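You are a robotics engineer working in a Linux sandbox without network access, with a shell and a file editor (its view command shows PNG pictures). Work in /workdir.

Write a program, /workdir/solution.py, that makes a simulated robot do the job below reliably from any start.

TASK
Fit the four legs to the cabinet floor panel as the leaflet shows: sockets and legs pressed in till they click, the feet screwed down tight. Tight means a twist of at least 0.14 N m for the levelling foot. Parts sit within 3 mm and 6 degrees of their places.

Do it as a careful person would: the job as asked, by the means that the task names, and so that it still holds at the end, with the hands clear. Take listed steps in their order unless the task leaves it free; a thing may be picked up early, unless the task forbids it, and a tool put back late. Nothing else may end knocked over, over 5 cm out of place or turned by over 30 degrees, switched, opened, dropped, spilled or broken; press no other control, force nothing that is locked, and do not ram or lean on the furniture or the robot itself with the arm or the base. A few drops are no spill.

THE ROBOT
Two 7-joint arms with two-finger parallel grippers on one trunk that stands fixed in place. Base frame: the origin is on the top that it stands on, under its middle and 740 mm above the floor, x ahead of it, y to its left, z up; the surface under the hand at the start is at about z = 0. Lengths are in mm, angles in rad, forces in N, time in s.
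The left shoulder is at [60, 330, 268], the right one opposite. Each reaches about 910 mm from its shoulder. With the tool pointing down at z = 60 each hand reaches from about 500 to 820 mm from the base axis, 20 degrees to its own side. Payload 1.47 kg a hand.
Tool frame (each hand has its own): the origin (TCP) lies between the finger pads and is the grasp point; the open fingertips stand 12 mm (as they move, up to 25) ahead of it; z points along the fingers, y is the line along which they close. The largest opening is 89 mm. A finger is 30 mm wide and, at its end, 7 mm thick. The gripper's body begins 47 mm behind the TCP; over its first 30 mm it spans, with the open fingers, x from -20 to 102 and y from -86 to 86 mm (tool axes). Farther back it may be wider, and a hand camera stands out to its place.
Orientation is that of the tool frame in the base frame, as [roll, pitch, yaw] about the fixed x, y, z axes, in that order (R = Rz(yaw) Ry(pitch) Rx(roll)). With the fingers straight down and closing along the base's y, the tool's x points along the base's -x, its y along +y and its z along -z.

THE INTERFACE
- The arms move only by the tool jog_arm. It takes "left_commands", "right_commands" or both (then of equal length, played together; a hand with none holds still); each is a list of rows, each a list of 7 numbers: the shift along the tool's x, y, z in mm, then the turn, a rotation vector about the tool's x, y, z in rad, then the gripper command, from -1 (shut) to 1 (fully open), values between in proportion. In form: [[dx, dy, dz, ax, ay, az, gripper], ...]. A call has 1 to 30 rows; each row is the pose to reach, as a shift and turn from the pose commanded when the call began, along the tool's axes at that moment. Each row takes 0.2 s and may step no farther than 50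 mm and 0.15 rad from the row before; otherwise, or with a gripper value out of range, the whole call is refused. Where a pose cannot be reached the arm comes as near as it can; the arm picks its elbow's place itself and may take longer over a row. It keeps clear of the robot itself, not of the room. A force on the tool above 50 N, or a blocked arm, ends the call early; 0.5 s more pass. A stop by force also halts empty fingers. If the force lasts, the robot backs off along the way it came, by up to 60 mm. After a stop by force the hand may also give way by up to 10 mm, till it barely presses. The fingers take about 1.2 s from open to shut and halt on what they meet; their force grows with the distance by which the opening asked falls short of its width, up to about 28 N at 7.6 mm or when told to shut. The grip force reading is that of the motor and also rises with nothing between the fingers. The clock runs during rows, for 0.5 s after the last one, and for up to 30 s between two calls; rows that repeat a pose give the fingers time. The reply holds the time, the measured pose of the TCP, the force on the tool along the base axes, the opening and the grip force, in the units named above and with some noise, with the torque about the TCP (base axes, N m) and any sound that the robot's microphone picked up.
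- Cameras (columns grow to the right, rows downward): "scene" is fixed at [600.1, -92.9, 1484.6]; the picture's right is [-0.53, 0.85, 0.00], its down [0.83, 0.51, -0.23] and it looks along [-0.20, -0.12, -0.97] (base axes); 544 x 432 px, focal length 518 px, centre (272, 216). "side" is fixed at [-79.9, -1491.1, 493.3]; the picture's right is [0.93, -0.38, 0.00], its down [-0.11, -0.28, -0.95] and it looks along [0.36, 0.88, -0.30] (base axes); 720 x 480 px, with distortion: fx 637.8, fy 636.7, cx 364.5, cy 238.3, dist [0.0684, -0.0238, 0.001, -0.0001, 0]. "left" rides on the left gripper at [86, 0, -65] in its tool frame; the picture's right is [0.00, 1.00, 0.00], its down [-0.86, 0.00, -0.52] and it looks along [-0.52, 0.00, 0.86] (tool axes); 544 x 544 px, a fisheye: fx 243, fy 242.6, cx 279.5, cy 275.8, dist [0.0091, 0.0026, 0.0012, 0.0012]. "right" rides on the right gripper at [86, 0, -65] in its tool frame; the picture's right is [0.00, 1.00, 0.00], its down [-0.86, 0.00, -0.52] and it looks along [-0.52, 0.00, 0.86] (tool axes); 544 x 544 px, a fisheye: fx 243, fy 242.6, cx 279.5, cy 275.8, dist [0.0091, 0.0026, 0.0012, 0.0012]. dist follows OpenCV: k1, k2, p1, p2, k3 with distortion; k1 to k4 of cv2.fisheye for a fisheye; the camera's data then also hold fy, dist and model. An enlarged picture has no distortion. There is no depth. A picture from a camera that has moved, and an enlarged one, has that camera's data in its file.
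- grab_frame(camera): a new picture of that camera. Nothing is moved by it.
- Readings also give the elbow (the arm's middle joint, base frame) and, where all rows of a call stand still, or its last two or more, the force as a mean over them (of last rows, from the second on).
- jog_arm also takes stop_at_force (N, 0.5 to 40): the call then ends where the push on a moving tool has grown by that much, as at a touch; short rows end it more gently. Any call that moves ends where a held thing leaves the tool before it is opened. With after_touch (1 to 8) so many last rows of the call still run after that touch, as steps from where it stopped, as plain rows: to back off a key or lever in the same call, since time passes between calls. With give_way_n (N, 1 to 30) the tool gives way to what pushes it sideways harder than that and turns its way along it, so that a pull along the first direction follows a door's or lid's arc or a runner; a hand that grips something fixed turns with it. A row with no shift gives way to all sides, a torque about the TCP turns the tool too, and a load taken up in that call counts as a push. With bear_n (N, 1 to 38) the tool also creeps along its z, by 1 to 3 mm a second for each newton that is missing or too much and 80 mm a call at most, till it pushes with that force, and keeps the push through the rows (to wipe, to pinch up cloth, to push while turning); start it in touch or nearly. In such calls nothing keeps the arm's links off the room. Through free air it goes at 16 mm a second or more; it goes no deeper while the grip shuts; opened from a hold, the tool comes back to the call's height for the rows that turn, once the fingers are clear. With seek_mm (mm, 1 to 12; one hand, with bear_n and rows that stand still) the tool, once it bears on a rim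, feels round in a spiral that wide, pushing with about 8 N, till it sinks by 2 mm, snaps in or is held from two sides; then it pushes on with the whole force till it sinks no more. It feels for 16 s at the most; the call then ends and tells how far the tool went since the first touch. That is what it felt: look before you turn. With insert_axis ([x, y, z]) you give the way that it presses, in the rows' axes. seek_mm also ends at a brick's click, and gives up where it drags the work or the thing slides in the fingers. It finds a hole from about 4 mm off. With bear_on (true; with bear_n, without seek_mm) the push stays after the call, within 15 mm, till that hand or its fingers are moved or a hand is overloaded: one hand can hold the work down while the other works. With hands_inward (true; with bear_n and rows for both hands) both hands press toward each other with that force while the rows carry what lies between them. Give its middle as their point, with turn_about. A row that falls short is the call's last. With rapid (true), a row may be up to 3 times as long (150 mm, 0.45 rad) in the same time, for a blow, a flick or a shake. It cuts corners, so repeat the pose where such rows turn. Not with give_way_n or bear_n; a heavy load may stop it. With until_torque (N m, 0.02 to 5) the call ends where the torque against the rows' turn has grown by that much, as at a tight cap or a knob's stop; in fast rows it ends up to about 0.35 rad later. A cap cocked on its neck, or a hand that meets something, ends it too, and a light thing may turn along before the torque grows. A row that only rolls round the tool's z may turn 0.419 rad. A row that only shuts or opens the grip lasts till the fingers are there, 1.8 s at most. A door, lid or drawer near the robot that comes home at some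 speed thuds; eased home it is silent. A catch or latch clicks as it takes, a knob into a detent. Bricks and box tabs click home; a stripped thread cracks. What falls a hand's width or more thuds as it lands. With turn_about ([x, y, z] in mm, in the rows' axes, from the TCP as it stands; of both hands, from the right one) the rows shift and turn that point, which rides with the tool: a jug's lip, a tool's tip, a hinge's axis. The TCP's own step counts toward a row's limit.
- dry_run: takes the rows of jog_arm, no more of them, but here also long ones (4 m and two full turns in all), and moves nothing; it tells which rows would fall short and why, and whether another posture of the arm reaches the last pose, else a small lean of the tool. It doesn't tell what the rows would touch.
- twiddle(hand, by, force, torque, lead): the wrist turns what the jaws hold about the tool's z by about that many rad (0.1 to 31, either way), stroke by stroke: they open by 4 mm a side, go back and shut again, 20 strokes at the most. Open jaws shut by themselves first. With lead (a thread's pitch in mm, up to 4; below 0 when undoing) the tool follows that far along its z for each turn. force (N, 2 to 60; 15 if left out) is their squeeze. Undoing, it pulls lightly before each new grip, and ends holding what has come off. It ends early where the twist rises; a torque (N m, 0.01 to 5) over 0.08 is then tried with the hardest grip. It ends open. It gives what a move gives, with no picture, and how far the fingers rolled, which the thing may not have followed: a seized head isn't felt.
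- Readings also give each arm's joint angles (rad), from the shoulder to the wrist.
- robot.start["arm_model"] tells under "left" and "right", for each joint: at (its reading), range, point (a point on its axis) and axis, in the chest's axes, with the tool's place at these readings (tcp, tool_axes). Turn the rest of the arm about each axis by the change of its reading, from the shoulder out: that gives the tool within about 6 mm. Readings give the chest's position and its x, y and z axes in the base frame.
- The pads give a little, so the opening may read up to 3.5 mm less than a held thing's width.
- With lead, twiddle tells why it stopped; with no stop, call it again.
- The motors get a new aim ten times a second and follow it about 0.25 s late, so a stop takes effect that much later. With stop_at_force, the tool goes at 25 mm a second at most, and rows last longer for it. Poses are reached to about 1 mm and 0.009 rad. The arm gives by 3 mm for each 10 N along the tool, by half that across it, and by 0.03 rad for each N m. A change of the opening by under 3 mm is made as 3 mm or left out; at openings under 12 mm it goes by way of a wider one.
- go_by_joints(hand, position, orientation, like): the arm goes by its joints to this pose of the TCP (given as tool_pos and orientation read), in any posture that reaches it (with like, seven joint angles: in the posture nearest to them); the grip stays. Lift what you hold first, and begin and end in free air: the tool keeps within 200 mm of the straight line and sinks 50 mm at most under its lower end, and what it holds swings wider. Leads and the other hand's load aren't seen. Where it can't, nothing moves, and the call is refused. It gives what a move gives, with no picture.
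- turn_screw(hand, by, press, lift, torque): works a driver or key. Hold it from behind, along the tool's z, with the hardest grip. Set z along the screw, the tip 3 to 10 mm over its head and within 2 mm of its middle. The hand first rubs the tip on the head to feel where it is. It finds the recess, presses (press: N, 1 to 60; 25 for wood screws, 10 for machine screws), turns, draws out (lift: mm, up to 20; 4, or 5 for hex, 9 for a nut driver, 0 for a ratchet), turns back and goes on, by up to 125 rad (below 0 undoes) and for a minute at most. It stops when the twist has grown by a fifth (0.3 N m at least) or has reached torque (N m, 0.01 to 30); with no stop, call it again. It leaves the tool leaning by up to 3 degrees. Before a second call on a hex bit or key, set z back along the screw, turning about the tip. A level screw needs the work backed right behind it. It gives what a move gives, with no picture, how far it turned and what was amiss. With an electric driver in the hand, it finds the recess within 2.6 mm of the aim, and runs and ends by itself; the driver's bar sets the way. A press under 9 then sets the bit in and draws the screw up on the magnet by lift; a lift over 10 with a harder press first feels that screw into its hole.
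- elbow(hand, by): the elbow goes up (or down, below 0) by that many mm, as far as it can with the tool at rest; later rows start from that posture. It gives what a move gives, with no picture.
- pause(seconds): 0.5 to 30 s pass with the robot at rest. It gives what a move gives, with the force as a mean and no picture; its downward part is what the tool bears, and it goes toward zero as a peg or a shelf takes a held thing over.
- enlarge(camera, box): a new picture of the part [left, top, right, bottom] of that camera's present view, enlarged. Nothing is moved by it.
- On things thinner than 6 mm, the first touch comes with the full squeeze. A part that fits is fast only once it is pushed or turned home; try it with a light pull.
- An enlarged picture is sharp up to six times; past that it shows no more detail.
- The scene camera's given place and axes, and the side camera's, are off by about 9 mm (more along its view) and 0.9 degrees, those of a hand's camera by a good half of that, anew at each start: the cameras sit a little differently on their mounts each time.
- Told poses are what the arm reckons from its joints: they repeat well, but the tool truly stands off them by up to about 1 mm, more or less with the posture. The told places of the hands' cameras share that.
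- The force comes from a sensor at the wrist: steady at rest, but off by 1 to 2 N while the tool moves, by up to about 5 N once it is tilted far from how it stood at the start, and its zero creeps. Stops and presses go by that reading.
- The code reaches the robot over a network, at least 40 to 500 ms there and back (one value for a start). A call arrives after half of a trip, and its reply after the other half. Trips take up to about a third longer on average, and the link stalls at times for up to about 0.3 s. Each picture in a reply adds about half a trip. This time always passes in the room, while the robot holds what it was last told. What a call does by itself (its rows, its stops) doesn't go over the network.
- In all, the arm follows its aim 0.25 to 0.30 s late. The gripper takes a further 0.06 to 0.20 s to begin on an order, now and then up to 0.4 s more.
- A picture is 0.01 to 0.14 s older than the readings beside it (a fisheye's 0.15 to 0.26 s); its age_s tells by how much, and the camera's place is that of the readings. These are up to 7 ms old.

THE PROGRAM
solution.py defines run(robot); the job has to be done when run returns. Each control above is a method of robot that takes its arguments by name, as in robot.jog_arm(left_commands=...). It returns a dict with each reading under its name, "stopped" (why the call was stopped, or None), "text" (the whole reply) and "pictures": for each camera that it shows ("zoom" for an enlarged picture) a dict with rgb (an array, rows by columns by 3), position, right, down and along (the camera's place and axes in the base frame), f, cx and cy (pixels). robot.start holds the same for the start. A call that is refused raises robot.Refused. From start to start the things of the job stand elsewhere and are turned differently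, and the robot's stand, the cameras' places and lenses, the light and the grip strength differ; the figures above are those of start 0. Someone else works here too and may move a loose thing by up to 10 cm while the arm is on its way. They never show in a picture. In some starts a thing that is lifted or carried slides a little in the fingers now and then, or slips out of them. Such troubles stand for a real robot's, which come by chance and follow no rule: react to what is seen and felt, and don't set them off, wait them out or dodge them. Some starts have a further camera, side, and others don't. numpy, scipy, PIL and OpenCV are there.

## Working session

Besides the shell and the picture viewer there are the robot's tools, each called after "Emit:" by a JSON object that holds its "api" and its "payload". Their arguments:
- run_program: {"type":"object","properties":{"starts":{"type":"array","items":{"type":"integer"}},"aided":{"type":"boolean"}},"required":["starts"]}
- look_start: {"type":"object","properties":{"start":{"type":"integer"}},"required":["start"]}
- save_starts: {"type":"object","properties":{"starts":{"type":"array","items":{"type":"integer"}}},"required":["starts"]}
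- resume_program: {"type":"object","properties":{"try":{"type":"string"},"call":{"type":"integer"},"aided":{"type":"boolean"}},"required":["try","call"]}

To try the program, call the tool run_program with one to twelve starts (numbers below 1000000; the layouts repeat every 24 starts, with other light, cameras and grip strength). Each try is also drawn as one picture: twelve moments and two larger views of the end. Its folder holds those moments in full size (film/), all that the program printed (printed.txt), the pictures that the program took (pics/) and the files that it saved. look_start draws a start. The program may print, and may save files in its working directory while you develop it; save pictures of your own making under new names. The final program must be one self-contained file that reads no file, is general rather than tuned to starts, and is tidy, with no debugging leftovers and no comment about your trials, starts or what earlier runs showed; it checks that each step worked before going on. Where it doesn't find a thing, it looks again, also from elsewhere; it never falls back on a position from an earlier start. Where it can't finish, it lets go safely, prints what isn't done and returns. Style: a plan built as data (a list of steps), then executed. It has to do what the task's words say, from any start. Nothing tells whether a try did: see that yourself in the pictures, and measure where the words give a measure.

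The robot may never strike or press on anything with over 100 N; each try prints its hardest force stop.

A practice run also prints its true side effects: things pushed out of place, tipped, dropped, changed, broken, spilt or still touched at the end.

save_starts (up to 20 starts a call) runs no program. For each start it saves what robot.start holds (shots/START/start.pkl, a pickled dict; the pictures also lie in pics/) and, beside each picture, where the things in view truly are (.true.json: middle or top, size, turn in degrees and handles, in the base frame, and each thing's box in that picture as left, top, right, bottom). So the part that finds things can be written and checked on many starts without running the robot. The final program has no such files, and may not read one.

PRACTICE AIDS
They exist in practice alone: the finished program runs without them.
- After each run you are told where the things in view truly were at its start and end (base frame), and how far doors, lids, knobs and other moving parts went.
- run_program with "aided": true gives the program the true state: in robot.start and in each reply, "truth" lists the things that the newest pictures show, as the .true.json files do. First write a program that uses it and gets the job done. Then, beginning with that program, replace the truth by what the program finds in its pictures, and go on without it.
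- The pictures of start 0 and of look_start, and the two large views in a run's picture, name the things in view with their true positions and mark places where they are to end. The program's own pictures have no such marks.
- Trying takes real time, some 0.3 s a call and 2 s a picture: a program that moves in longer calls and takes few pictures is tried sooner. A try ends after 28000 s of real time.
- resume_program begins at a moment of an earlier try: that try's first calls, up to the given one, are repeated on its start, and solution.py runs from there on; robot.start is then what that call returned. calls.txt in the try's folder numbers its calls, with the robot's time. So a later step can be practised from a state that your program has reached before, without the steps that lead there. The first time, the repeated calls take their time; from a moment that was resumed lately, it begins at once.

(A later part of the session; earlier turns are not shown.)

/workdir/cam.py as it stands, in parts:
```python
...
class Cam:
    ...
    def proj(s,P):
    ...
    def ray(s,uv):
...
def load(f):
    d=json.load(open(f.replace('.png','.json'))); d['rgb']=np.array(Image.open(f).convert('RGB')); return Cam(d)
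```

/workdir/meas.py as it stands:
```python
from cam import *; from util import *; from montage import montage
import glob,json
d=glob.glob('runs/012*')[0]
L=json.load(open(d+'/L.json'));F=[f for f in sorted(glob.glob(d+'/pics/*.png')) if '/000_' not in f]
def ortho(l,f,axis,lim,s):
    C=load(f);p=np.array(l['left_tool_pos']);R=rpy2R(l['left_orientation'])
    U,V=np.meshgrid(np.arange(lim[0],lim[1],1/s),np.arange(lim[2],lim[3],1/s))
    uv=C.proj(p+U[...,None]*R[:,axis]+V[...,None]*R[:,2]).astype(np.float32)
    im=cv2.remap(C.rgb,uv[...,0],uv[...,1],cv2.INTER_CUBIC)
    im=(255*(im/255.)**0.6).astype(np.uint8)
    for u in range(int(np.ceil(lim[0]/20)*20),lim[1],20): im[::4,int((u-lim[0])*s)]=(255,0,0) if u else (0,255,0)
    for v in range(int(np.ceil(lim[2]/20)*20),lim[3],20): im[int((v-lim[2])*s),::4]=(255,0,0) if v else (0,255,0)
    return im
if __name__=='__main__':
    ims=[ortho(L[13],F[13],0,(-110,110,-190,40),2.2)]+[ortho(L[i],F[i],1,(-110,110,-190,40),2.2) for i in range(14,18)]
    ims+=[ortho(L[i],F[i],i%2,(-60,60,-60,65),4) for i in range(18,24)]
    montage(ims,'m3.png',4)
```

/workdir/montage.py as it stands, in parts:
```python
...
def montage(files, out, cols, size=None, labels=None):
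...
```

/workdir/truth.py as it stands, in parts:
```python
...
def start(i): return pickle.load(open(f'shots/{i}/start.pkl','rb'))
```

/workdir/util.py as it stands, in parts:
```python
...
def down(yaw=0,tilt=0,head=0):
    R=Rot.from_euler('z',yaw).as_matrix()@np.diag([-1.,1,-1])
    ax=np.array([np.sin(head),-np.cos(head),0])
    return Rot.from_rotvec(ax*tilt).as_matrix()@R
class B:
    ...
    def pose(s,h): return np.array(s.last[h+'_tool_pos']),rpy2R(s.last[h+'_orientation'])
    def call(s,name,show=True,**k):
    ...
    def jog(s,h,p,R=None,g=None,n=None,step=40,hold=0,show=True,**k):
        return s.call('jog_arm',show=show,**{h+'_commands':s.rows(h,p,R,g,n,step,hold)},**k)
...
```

View /workdir/m3.png

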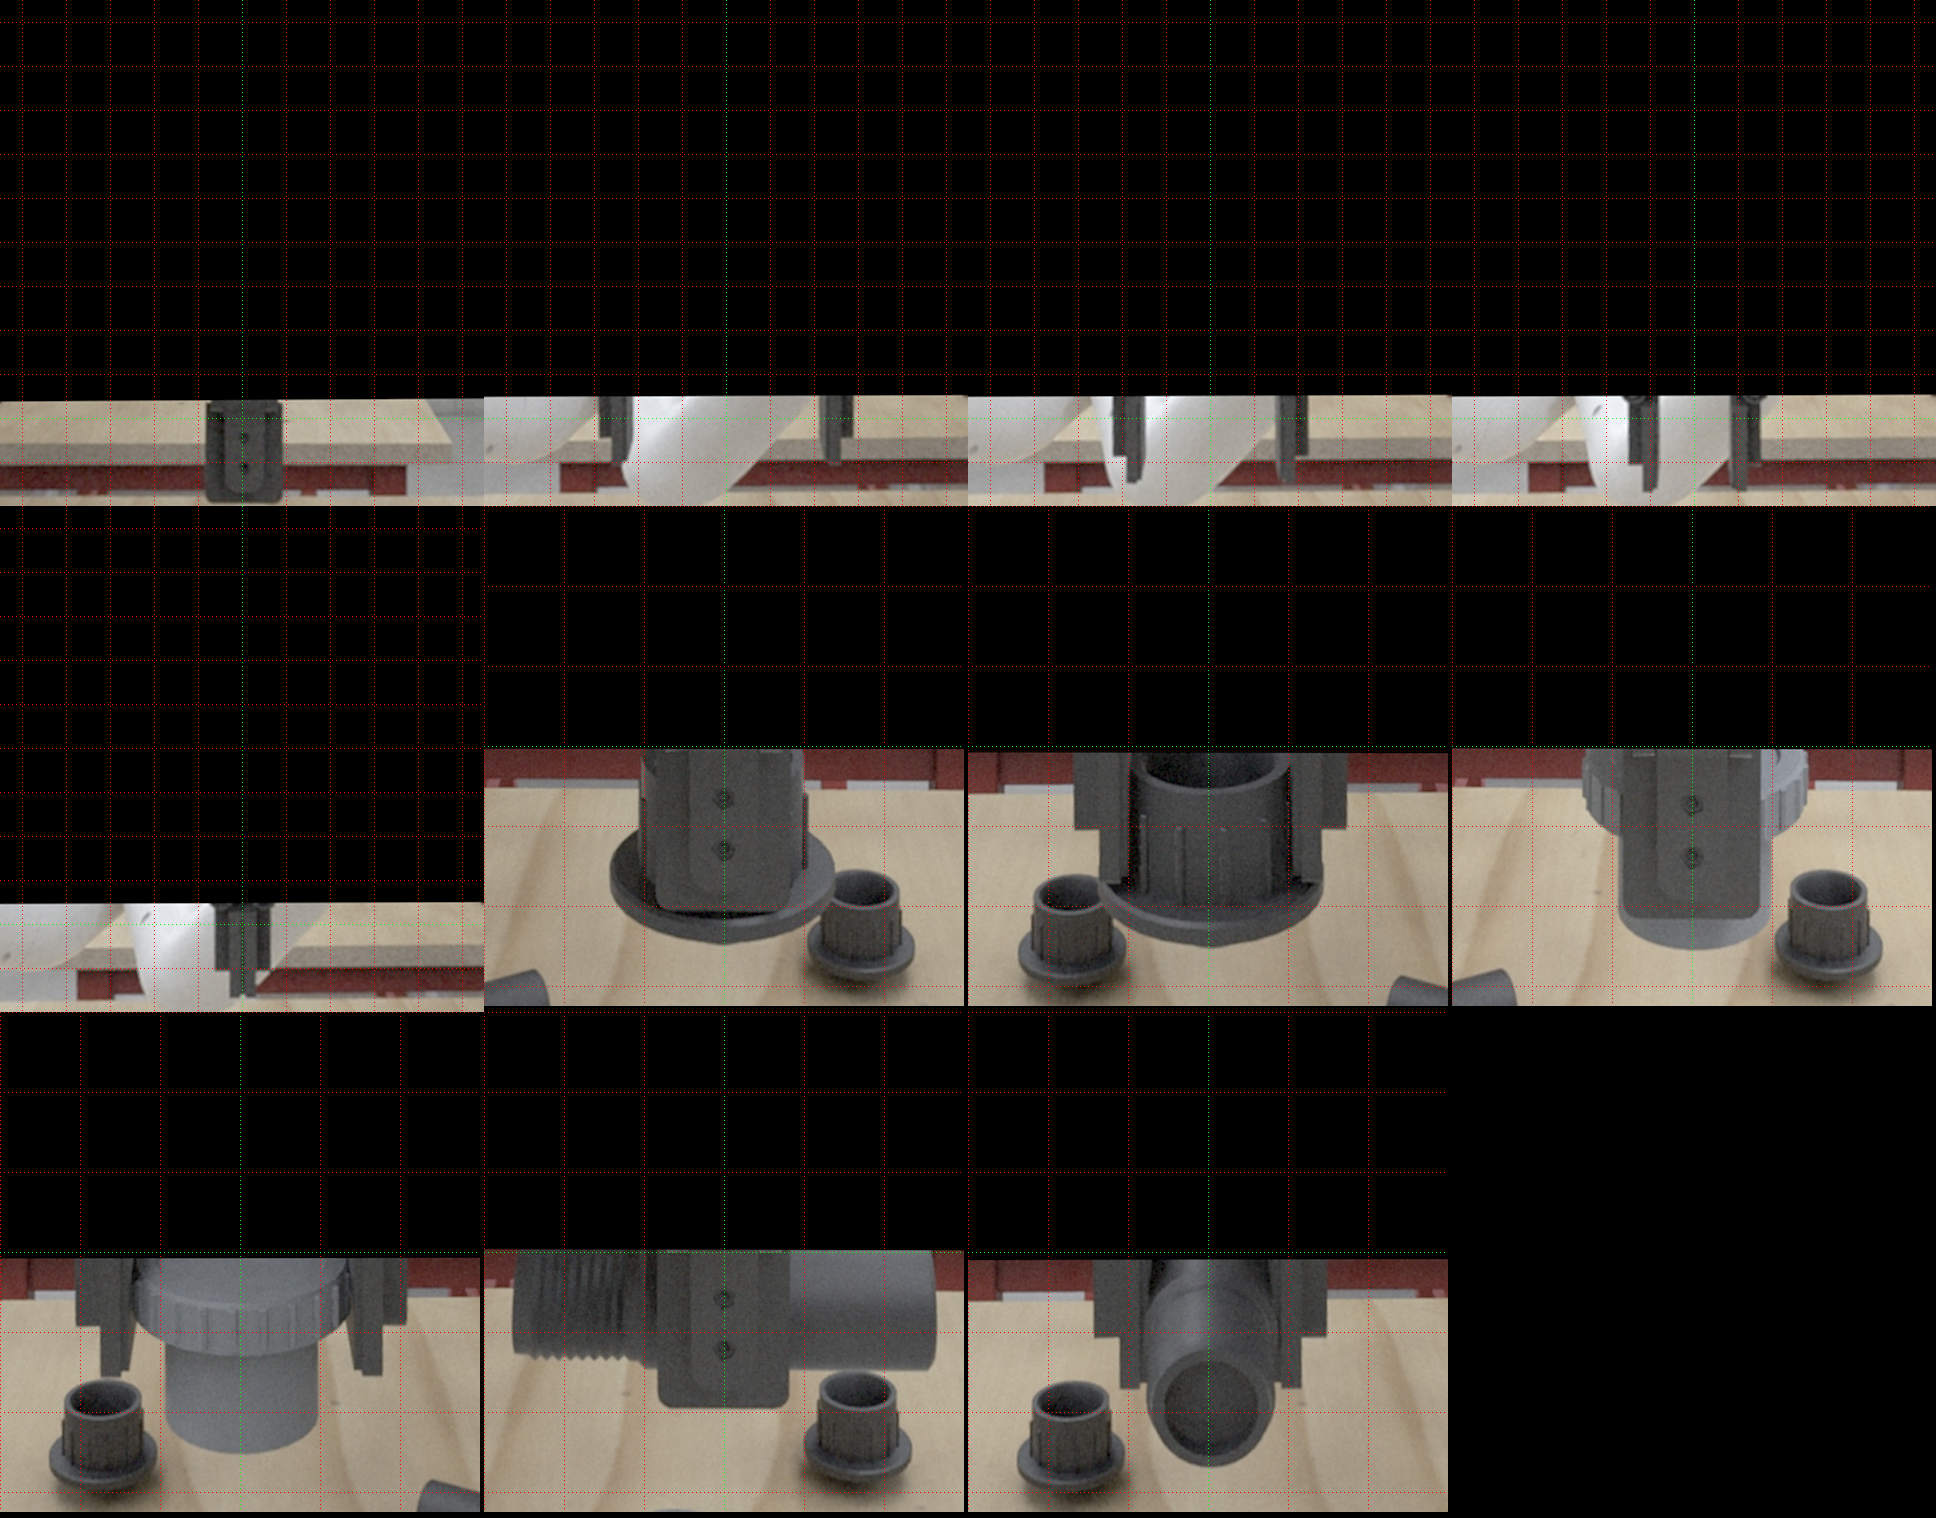

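```bash
cd /workdir; cat util.py cam.py > solution.py; cat >> solution.py <<'E'
import json
def run(robot):
    b=B(robot);L=[]
    def shot(tag,dz,w):
        c=C.proj(b.pose('left')[0]+[0,0,dz])
        r=b.call('enlarge',camera='right',box=[int(c[0]-w),int(c[1]-w),int(c[0]+w),int(c[1]+w)],show=False)
        L.append(dict(tag=tag,**{k:v for k,v in b.last.items() if 'tool_pos' in k or 'orient' in k or 'width' in k or 'angles' in k}))
    J=lambda *a,**k:b.jog(*a,show=False,hold=1,**k)
    J('right',[380,-250,300],down(0))
    J('right',[380,-180,300],down(-np.pi/2,1.0,np.pi/2))
    J('right',[380,-150,270],down(-np.pi/2,1.9,np.pi/2))
    C=Cam(b.call('grab_frame',camera='right',show=False)['pictures']['right']);print(C.p);L.append({})
    z0=C.p[2]
    J('left',[380,250,z0-60],down(0))
    shot('side',70,70)
    J('left',[380,250,z0-60],down(-np.pi/2))
    for g in(1,0.3,-0.25,-1):
        J('left',[380,250,z0-60],g=g,n=8); shot('front',70,70)
    for P,z,R in(([302,351],44,down(0)),([401,411],38,down(0)),([516,453],25,down(np.radians(-27)))):
        J('left',[*P,150],R,g=0.9);J('left',[*P,z],R);J('left',[*P,z],g=-1);J('left',[*P,200])
        J('left',[380,100,z0+22],down(0 if z==25 else -np.pi/2));shot('part',-15,48)
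        J('left',[*P,200],R);J('left',[*P,z],R);J('left',[*P,z],g=0.9);J('left',[*P,150])
    json.dump(L,open('L.json','w'))
E
```

```text
(no output)
```

Emit:
{"api": "run_program", "payload": {"starts": [18], "aided": true}}

```text
start 18: the program ran to its end; ended at 97 s after 45 calls; force stops 0; side effects: none; picture: runs/013_start18/film.png
truly, at the start (base frame, mm): cabinet floor panel middle [340.0, 50.0, 9.0], turned -90.0 degrees; corner socket middle [302.0, 351.0, 22.0], turned 99.0 degrees; threaded leg middle [516.0, 453.0, 16.0], turned -27.0 degrees; levelling foot middle [92.0, 200.0, 20.0], turned -161.0 degrees; corner socket middle [350.0, -424.0, 22.0], turned -75.0 degrees; threaded leg middle [138.0, -171.0, 16.0], turned -119.0 degrees; levelling foot middle [301.0, -248.0, 20.0], turned -150.0 degrees; corner socket middle [305.0, 536.0, 22.0], turned 45.0 degrees; threaded leg middle [566.0, 366.0, 16.0], turned -18.0 degrees; levelling foot middle [401.0, 411.0, 20.0], turned 71.0 degrees; corner socket middle [571.0, -277.0, 22.0], turned 175.0 degrees; threaded leg middle [518.0, -155.0, 16.0], turned 73.0 degrees; levelling foot middle [525.0, -388.0, 20.0], turned 160.0 degrees; leaflet middle [688.0, 21.0, 133.0], turned -82.0 degrees
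truly, at the end (base frame, mm): cabinet floor panel middle [340.0, 50.0, 9.0], turned -90.0 degrees; corner socket middle [303.0, 351.0, 22.0], turned 99.0 degrees; threaded leg middle [517.0, 455.0, 16.0], turned 63.0 degrees; levelling foot middle [92.0, 200.0, 20.0], turned -161.0 degrees; corner socket middle [350.0, -424.0, 22.0], turned -75.0 degrees; threaded leg middle [138.0, -171.0, 16.0], turned -119.0 degrees; levelling foot middle [301.0, -248.0, 20.0], turned -150.0 degrees; corner socket middle [305.0, 536.0, 22.0], turned 45.0 degrees; threaded leg middle [566.0, 366.0, 16.0], turned -18.0 degrees; levelling foot middle [401.0, 410.0, 20.0], turned 71.0 degrees; corner socket middle [571.0, -277.0, 22.0], turned 175.0 degrees; threaded leg middle [518.0, -155.0, 16.0], turned 73.0 degrees; levelling foot middle [525.0, -388.0, 20.0], turned 160.0 degrees; carpenter pencil middle [737.0, 549.0, 4.0], turned -104.0 degrees; leaflet middle [688.0, 21.0, 133.0], turned -82.0 degrees
[ 380.2 -238.9  329.4]
```

```bash
cd /workdir; python3 - <<'E'
import meas
from meas import *
d=glob.glob('runs/013*')[0]
L=json.load(open(d+'/L.json'));F=[f for f in sorted(glob.glob(d+'/pics/*.png')) if '/000_' not in f]
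print([l.get('left_gripper_width') for l in L])
ims=[ortho(L[1],F[1],0,(-110,110,-190,40),2.2)]+[ortho(L[i],F[i],1,(-110,110,-190,40),2.2) for i in range(2,6)]
ims+=[ortho(L[i],F[i],a,(-60,60,-40,65),4) for i,a in((6,1),(7,1),(8,0))]
montage(ims,'m3.png',4)
E
```

```text
[None, 88.9, 88.9, 58.0, 32.8, 0.0, 41.8, 57.2, 32.4]
```

View /workdir/m3.png

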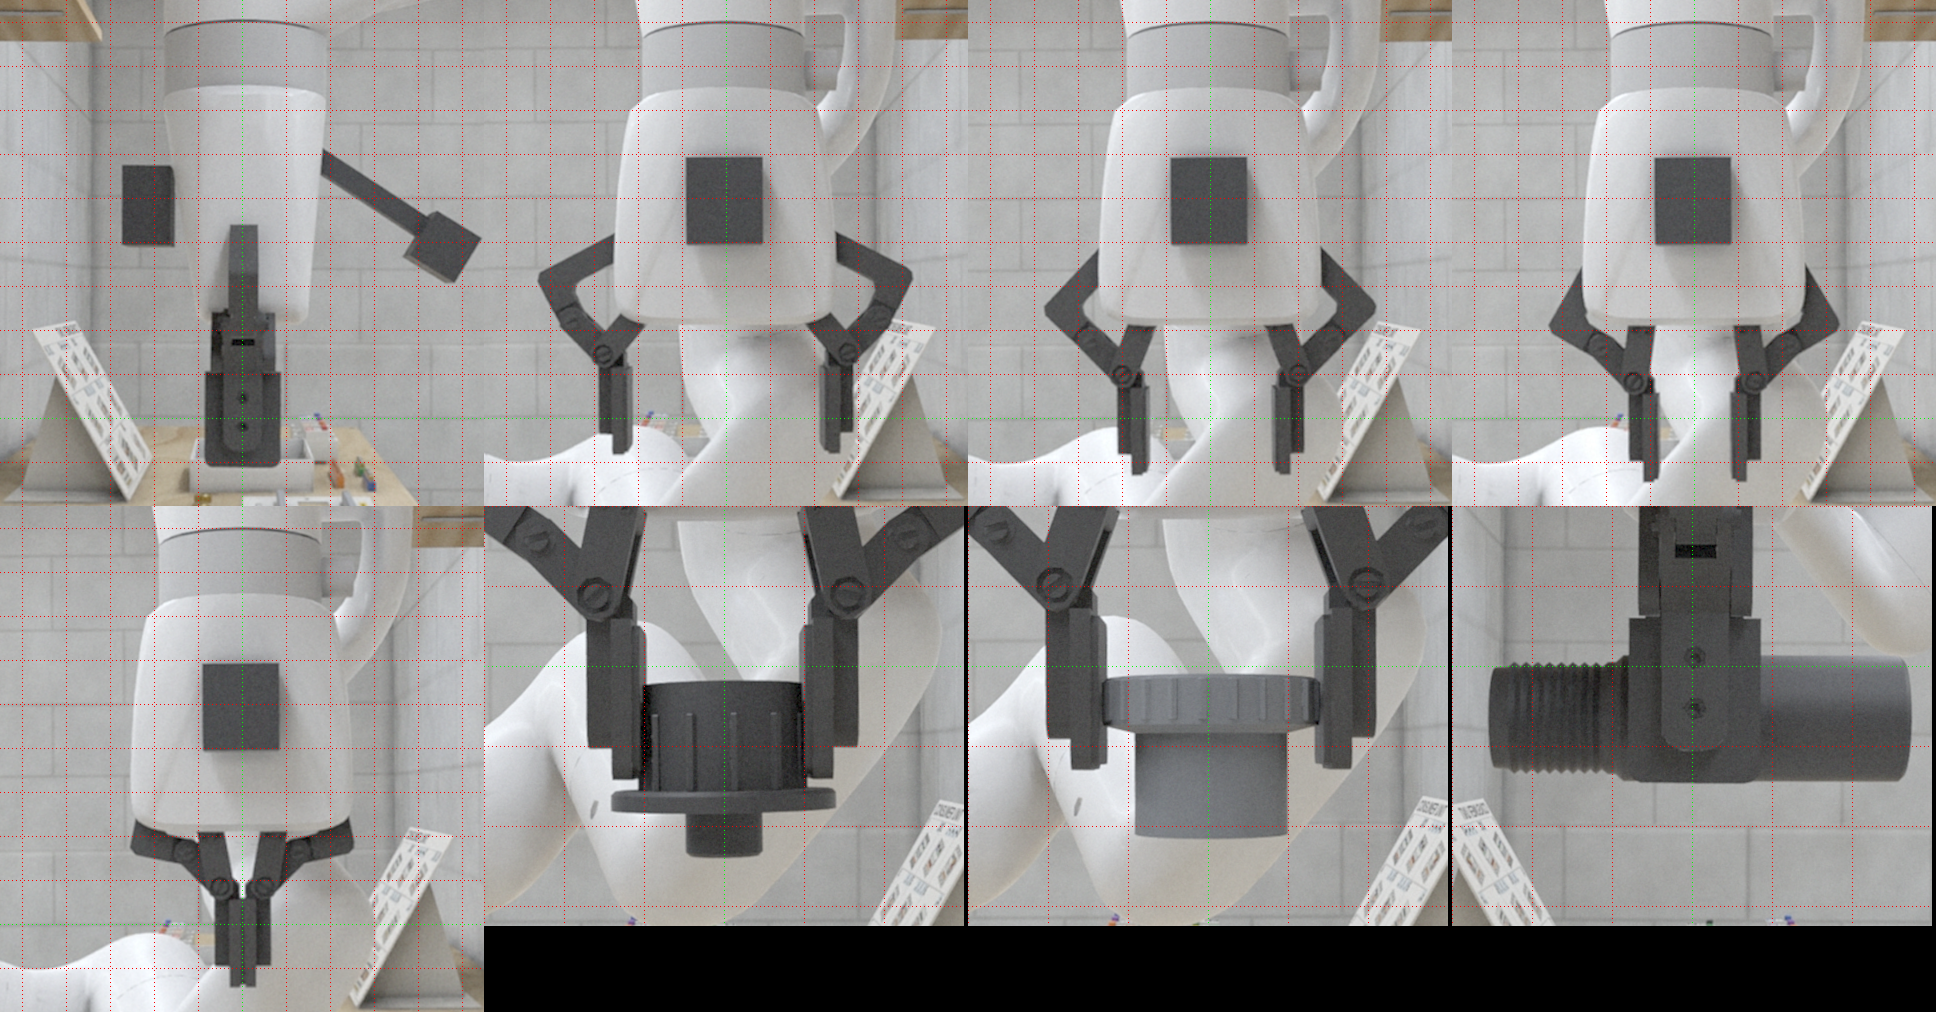

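```bash
cd /workdir; python3 - <<'E'
from cam import *; from truth import *; from montage import montage
ims=[]
def plane(C,lim,s,y=0):
    U,V=np.meshgrid(np.arange(lim[0],lim[1],1/s),np.arange(lim[3],lim[2],-1/s))
    uv=C.proj(np.stack([U,0*U+y,V],-1)).astype(np.float32)
    im=cv2.remap(C.rgb,uv[...,0],uv[...,1],cv2.INTER_CUBIC)
    im=(255*(im/255.)**0.6).astype(np.uint8)
    for u in range(int(np.ceil(lim[0]/100)*100),lim[1],100): im[::4,int((u-lim[0])*s)]=(255,0,0) if u else (0,255,0)
    for v in range(int(np.ceil(lim[2]/100)*100),lim[3],100): im[int((lim[3]-v)*s)-1,::4]=(255,0,0) if v else (0,255,0)
    return im
ims.append(plane(load('runs/010_start18/pics/025_right.png'),(-500,200,-50,1150),0.5))
for i in(11,26,28): ims.append(plane(Cam(start(i)['pictures']['side']),(-500,200,-50,1150),0.5))
for i in(26,2,23,7): ims.append(plane(Cam(start(i)['pictures']['side']),(-170,110,-30,300),1.25))
montage(ims,'m3.png',4)
def tri(obs):
    A=np.zeros((3,3));b=np.zeros(3)
    for C,uv in obs:
        d=C.ray(np.array(uv,float));M=np.eye(3)-np.outer(d,d);A+=M;b+=M@C.p
    return np.linalg.solve(A,b).round()
S=lambda i:Cam(start(i)['pictures']['scene'])
print('head led',tri([(S(4),(83,418)),(S(6),(515,189)),(S(8),(499,415)),(S(10),(431,369)),(S(11),(311,259)),(S(18),(41,401)),(S(19),(144,388))]))
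print('plate front',tri([(S(4),(268,312)),(S(3),(241,353)),(S(14),(263,341)),(S(9),(181,288)),(S(7),(399,349))]))
print('plate back',tri([(S(4),(215,363)),(S(9),(182,353)),(S(6),(394,243)),(S(8),(353,351)),(S(2),(410,236))]))
# shelf front edge, layout 5/16
for i,uv in((5,(28,100)),(16,(100,85)),(0,(100,243)),(1,(200,306))):
    C=S(i);d=C.ray(np.array(uv,float));print(i,[(z,(C.p+d*(z-C.p[2])/d[2])[0].round()) for z in(650,700,750,800)])
E
```

```text
head led [-93.  -2. 801.]
plate front [ 71.   9. 125.]
plate back [-80.   9. 123.]
5 [(650, np.float64(716.0)), (700, np.float64(675.0)), (750, np.float64(634.0)), (800, np.float64(592.0))]
16 [(650, np.float64(640.0)), (700, np.float64(613.0)), (750, np.float64(587.0)), (800, np.float64(560.0))]
0 [(650, np.float64(619.0)), (700, np.float64(618.0)), (750, np.float64(616.0)), (800, np.float64(615.0))]
1 [(650, np.float64(564.0)), (700, np.float64(563.0)), (750, np.float64(562.0)), (800, np.float64(560.0))]
```

View /workdir/m3.png

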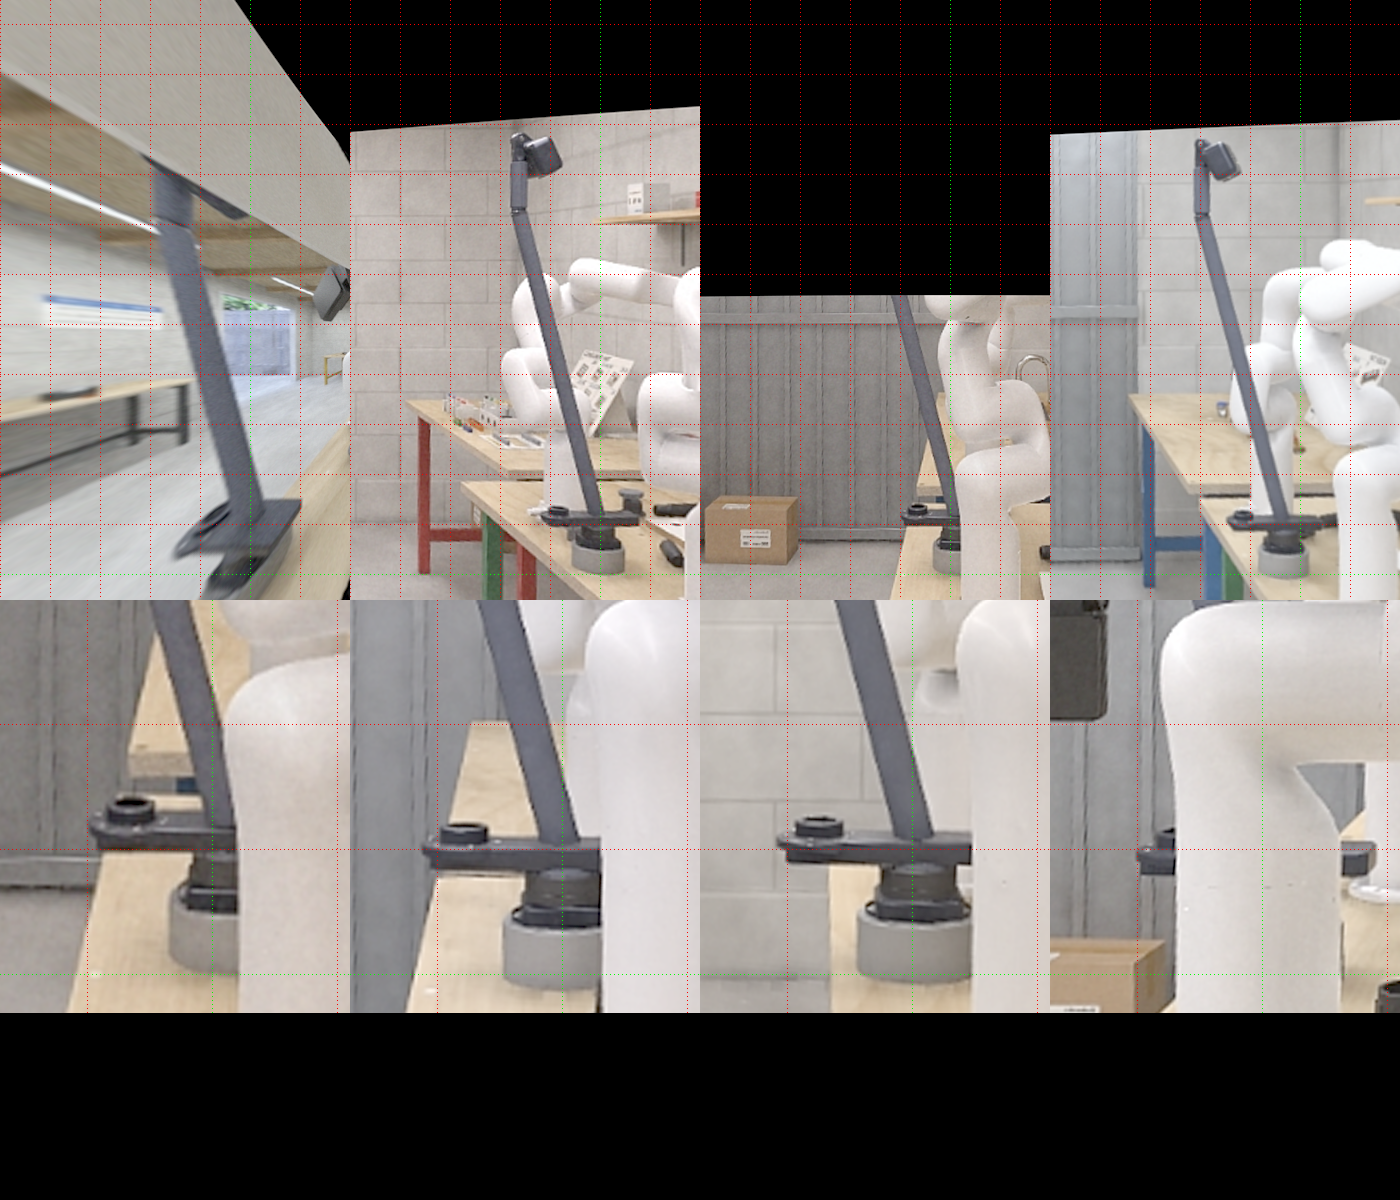

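```bash
cd /workdir; ls; cat cam.py kin.py util.py truth.py montage.py
```

```text
cam.py
kin.py
m1.png
m2.png
m3.png
m4.png
maps.png
maps.py
meas.py
montage.py
ov.py
ov2.py
pics
runs
shots
solution.py
start0
truth.py
util.py
import numpy as np, cv2, json
from PIL import Image
class Cam:
    def __init__(s,d):
        s.p=np.array(d['position'],float); s.R=np.array([d['right'],d['down'],d['along']],float)
        u,_,v=np.linalg.svd(s.R); s.R=u@v
        s.f=np.array([d['f'],d.get('fy',d['f'])]); s.c=np.array([d['cx'],d['cy']]); s.model=d.get('model'); s.k=np.array(d.get('dist',[0]*5),float)
        s.rgb=d.get('rgb')
    def proj(s,P):
        c=(np.asarray(P,float)-s.p)@s.R.T
        if s.model=='fisheye':
            r=np.hypot(c[...,0],c[...,1])+1e-9; th=np.arctan2(r,c[...,2]); t2=th*th
            td=th*(1+t2*(s.k[0]+t2*(s.k[1]+t2*(s.k[2]+t2*s.k[3]))))
            xy=c[...,:2]*(td/r)[...,None]
        else:
            xy=c[...,:2]/c[...,2:]
            if s.model=='radial':
                x,y=xy[...,0],xy[...,1];r2=x*x+y*y;k=s.k;g=1+r2*(k[0]+r2*(k[1]+r2*k[4]))
                xy=np.stack([x*g+2*k[2]*x*y+k[3]*(r2+2*x*x),y*g+k[2]*(r2+2*y*y)+2*k[3]*x*y],-1)
        return xy*s.f+s.c
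    def ray(s,uv):
        xy=(np.asarray(uv,float)-s.c)/s.f
        if s.model=='fisheye':
            td=np.hypot(xy[...,0],xy[...,1])+1e-9; th=td.copy()
            for _ in range(6):
                t2=th*th; th=td/(1+t2*(s.k[0]+t2*(s.k[1]+t2*(s.k[2]+t2*s.k[3]))))
            c=np.concatenate([xy*(np.sin(th)/td)[...,None],np.cos(th)[...,None]],-1)
        else:
            c=np.concatenate([xy,np.ones(xy.shape[:-1]+(1,))],-1); c/=np.linalg.norm(c,axis=-1,keepdims=True)
        return c@s.R
    def plane(s,uv,z):
        d=s.ray(uv); return s.p+d*((z-s.p[2])/d[...,2])[...,None]
def load(f):
    d=json.load(open(f.replace('.png','.json'))); d['rgb']=np.array(Image.open(f).convert('RGB')); return Cam(d)
import numpy as np
SIGN={'left':np.array([-1,1,-1,-1,-1,1,-1.]),'right':np.array([1,1,1,-1,1,1,1.])}
def rot(axis,a):
    c,s=np.cos(a),np.sin(a); M=np.zeros(np.shape(a)+(3,3)); i,j={'x':(1,2),'y':(2,0),'z':(0,1)}[axis]
    M[...,3-i-j,3-i-j]=1;M[...,i,i]=c;M[...,j,j]=c;M[...,i,j]=-s;M[...,j,i]=s
    return M
TW=[0,-1,1,1,1,1,-1]
OFF=np.array([[0,0,0],[0,0,0],[0,-293,0],[52.5,0,0],[77.5,-342.5,0],[0,0,0],[76,97,0.]])
def frames(h,q,tcp=149.8,flip=0):
    q=np.asarray(q,float)*SIGN[h]+[0,0,0,np.pi,0,0,0]
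    R=np.broadcast_to(np.eye(3),q.shape[:-1]+(3,3)); p=np.zeros(q.shape[:-1]+(3,))+[60,330 if h=='left' else -330,268]
    Rs=[];ps=[]
    for i in range(7):
        p=p+R@OFF[i]; R=R@rot('x',TW[i]*np.pi/2)@rot('z',q[...,i]); Rs.append(R);ps.append(p)
    Rs.append(R@rot('z',np.pi*flip)); ps.append(p+R[...,2]*tcp)
    return np.stack(Rs,-3),np.stack(ps,-2)
LO=np.array([-3.05433,-2.02458,-3.05433,-0.05236,-3.05433,-1.65806,-3.05433]);HI=np.array([3.05433,2.05949,3.05433,3.15905,3.05433,3.10669,3.05433])
def ik(h,p,R,q7=np.arange(-3,3.01,0.1)):
    t7=np.asarray(q7)*SIGN[h][6]
    R6=R@rot('z',-t7)@rot('x',np.pi/2)
    D=np.asarray(p)-149.8*R[:,2]-R6@OFF[6]-[60,330 if h=='left' else -330,268]
    A,B=52.5*77.5-293*342.5,52.5*342.5+293*77.5
    out=[]
    with np.errstate(invalid='ignore'):
        t4=np.arctan2(B,A)-np.arccos(((D*D).sum(-1)-52.5**2-293**2-77.5**2-342.5**2)/2/np.hypot(A,B))
        c,s=np.cos(t4),np.sin(t4);a=52.5+77.5*c+342.5*s;b=293+77.5*s-342.5*c
        dx,dy=(D*R6[...,0]).sum(-1),(D*R6[...,1]).sum(-1)
        for sg in(1,-1):
            t6=np.arctan2(dx,dy)+sg*np.arccos((a*s-b*c)/np.hypot(dx,dy))
            z5=R6[...,0]*np.sin(t6)[:,None]+R6[...,1]*np.cos(t6)[:,None]
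            det=(a*c+b*s)[:,None]
            x3=(c[:,None]*D+b[:,None]*z5)/det;z3=(s[:,None]*D-a[:,None]*z5)/det;y3=np.cross(z3,x3)
            x4=c[:,None]*x3+s[:,None]*z3
            t5=np.arctan2((R6[...,2]*x4).sum(-1),(R6[...,2]*y3).sum(-1))
            for k in(1,-1):
                out.append(np.stack([np.arctan2(k*z3[:,1],k*z3[:,0]),k*np.arccos(z3[:,2]),np.arctan2(k*y3[:,2],-k*x3[:,2]),t4-np.pi,t5,(t6+np.pi)%(2*np.pi)-np.pi,t7],-1)*SIGN[h])
    q=np.concatenate(out)
    return q[((q>LO)&(q<HI)).all(1)]
import numpy as np, time
from scipy.spatial.transform import Rotation as Rot
def rpy2R(r): return Rot.from_euler('xyz',r).as_matrix()
def R2rpy(R): return Rot.from_matrix(R).as_euler('xyz')
def down(yaw=0,tilt=0,head=0):
    R=Rot.from_euler('z',yaw).as_matrix()@np.diag([-1.,1,-1])
    ax=np.array([np.sin(head),-np.cos(head),0])
    return Rot.from_rotvec(ax*tilt).as_matrix()@R
class B:
    def __init__(s,robot):
        s.r=robot; s.last=robot.start; s.g={'left':1,'right':1}
    def pose(s,h): return np.array(s.last[h+'_tool_pos']),rpy2R(s.last[h+'_orientation'])
    def call(s,name,show=True,**k):
        t=time.time()
        try: r=getattr(s.r,name)(**k)
        except s.r.Refused as e:
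            print(name,'REFUSED',e); return None
        if 'left_tool_pos' in r: s.last=r
        if show:
            h='left' if ('left_commands' in k or k.get('hand')=='left') else 'right'
            other='right' if h=='left' else 'left'
            print('>>',name,{a:b for a,b in k.items() if 'commands' not in a},'real %.1f'%(time.time()-t),list(r.get('pictures',{})))
            print('  ',' | '.join(l for l in r['text'].split('\n') if not l.startswith((other+'_','chest')) and 'joint' not in l[:14] and 'elbow' not in l[:12]).replace(h+'_',''))
        return r
    def rows(s,h,p,R=None,g=None,n=None,step=40,hold=0):
        p0,R0=s.pose(h)
        if R is None: R=R0
        if g is not None: s.g[h]=g
        d=R0.T@(np.array(p,float)-p0); w=Rot.from_matrix(R0.T@R).as_rotvec()
        n=n or int(max(1,np.ceil(np.linalg.norm(d)/step),np.ceil(np.linalg.norm(w)/0.13)))
        rows=[[*(d*k/n),*(w*k/n),s.g[h]] for k in range(1,n+1)]
        rows+=[rows[-1]]*hold
        return [[float(x) for x in r] for r in rows]
    def jog(s,h,p,R=None,g=None,n=None,step=40,hold=0,show=True,**k):
        return s.call('jog_arm',show=show,**{h+'_commands':s.rows(h,p,R,g,n,step,hold)},**k)
    def goj(s,h,p,R,like=None,show=True):
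        k={} if like is None else {'like':[float(x) for x in like]}
        return s.call('go_by_joints',show=show,hand=h,position=[float(x) for x in p],orientation=[float(x) for x in R2rpy(R)],**k)
import json,glob,pickle,numpy as np
def truth(i):
    seen={}
    for f in sorted(glob.glob(f'shots/{i}/pics/*.true.json')):
        for t in json.load(open(f))['things']:
            seen[(t['name'],tuple(t['centre']))]=t
    return list(seen.values())
def start(i): return pickle.load(open(f'shots/{i}/start.pkl','rb'))
import sys, numpy as np
from PIL import Image, ImageDraw
def montage(files, out, cols, size=None, labels=None):
    ims=[Image.open(f).convert('RGB') if isinstance(f,str) else Image.fromarray(f) for f in files]
    if size: ims=[i.resize(size, Image.LANCZOS) for i in ims]
    w=max(i.width for i in ims); h=max(i.height for i in ims)
    rows=(len(ims)+cols-1)//cols
    M=Image.new('RGB',(w*cols,h*rows))
    d=ImageDraw.Draw(M)
    for k,i in enumerate(ims):
        M.paste(i,((k%cols)*w,(k//cols)*h))
        if labels: d.text(((k%cols)*w+3,(k//cols)*h+3),str(labels[k]),fill=(255,0,0))
    M.save(out)
```

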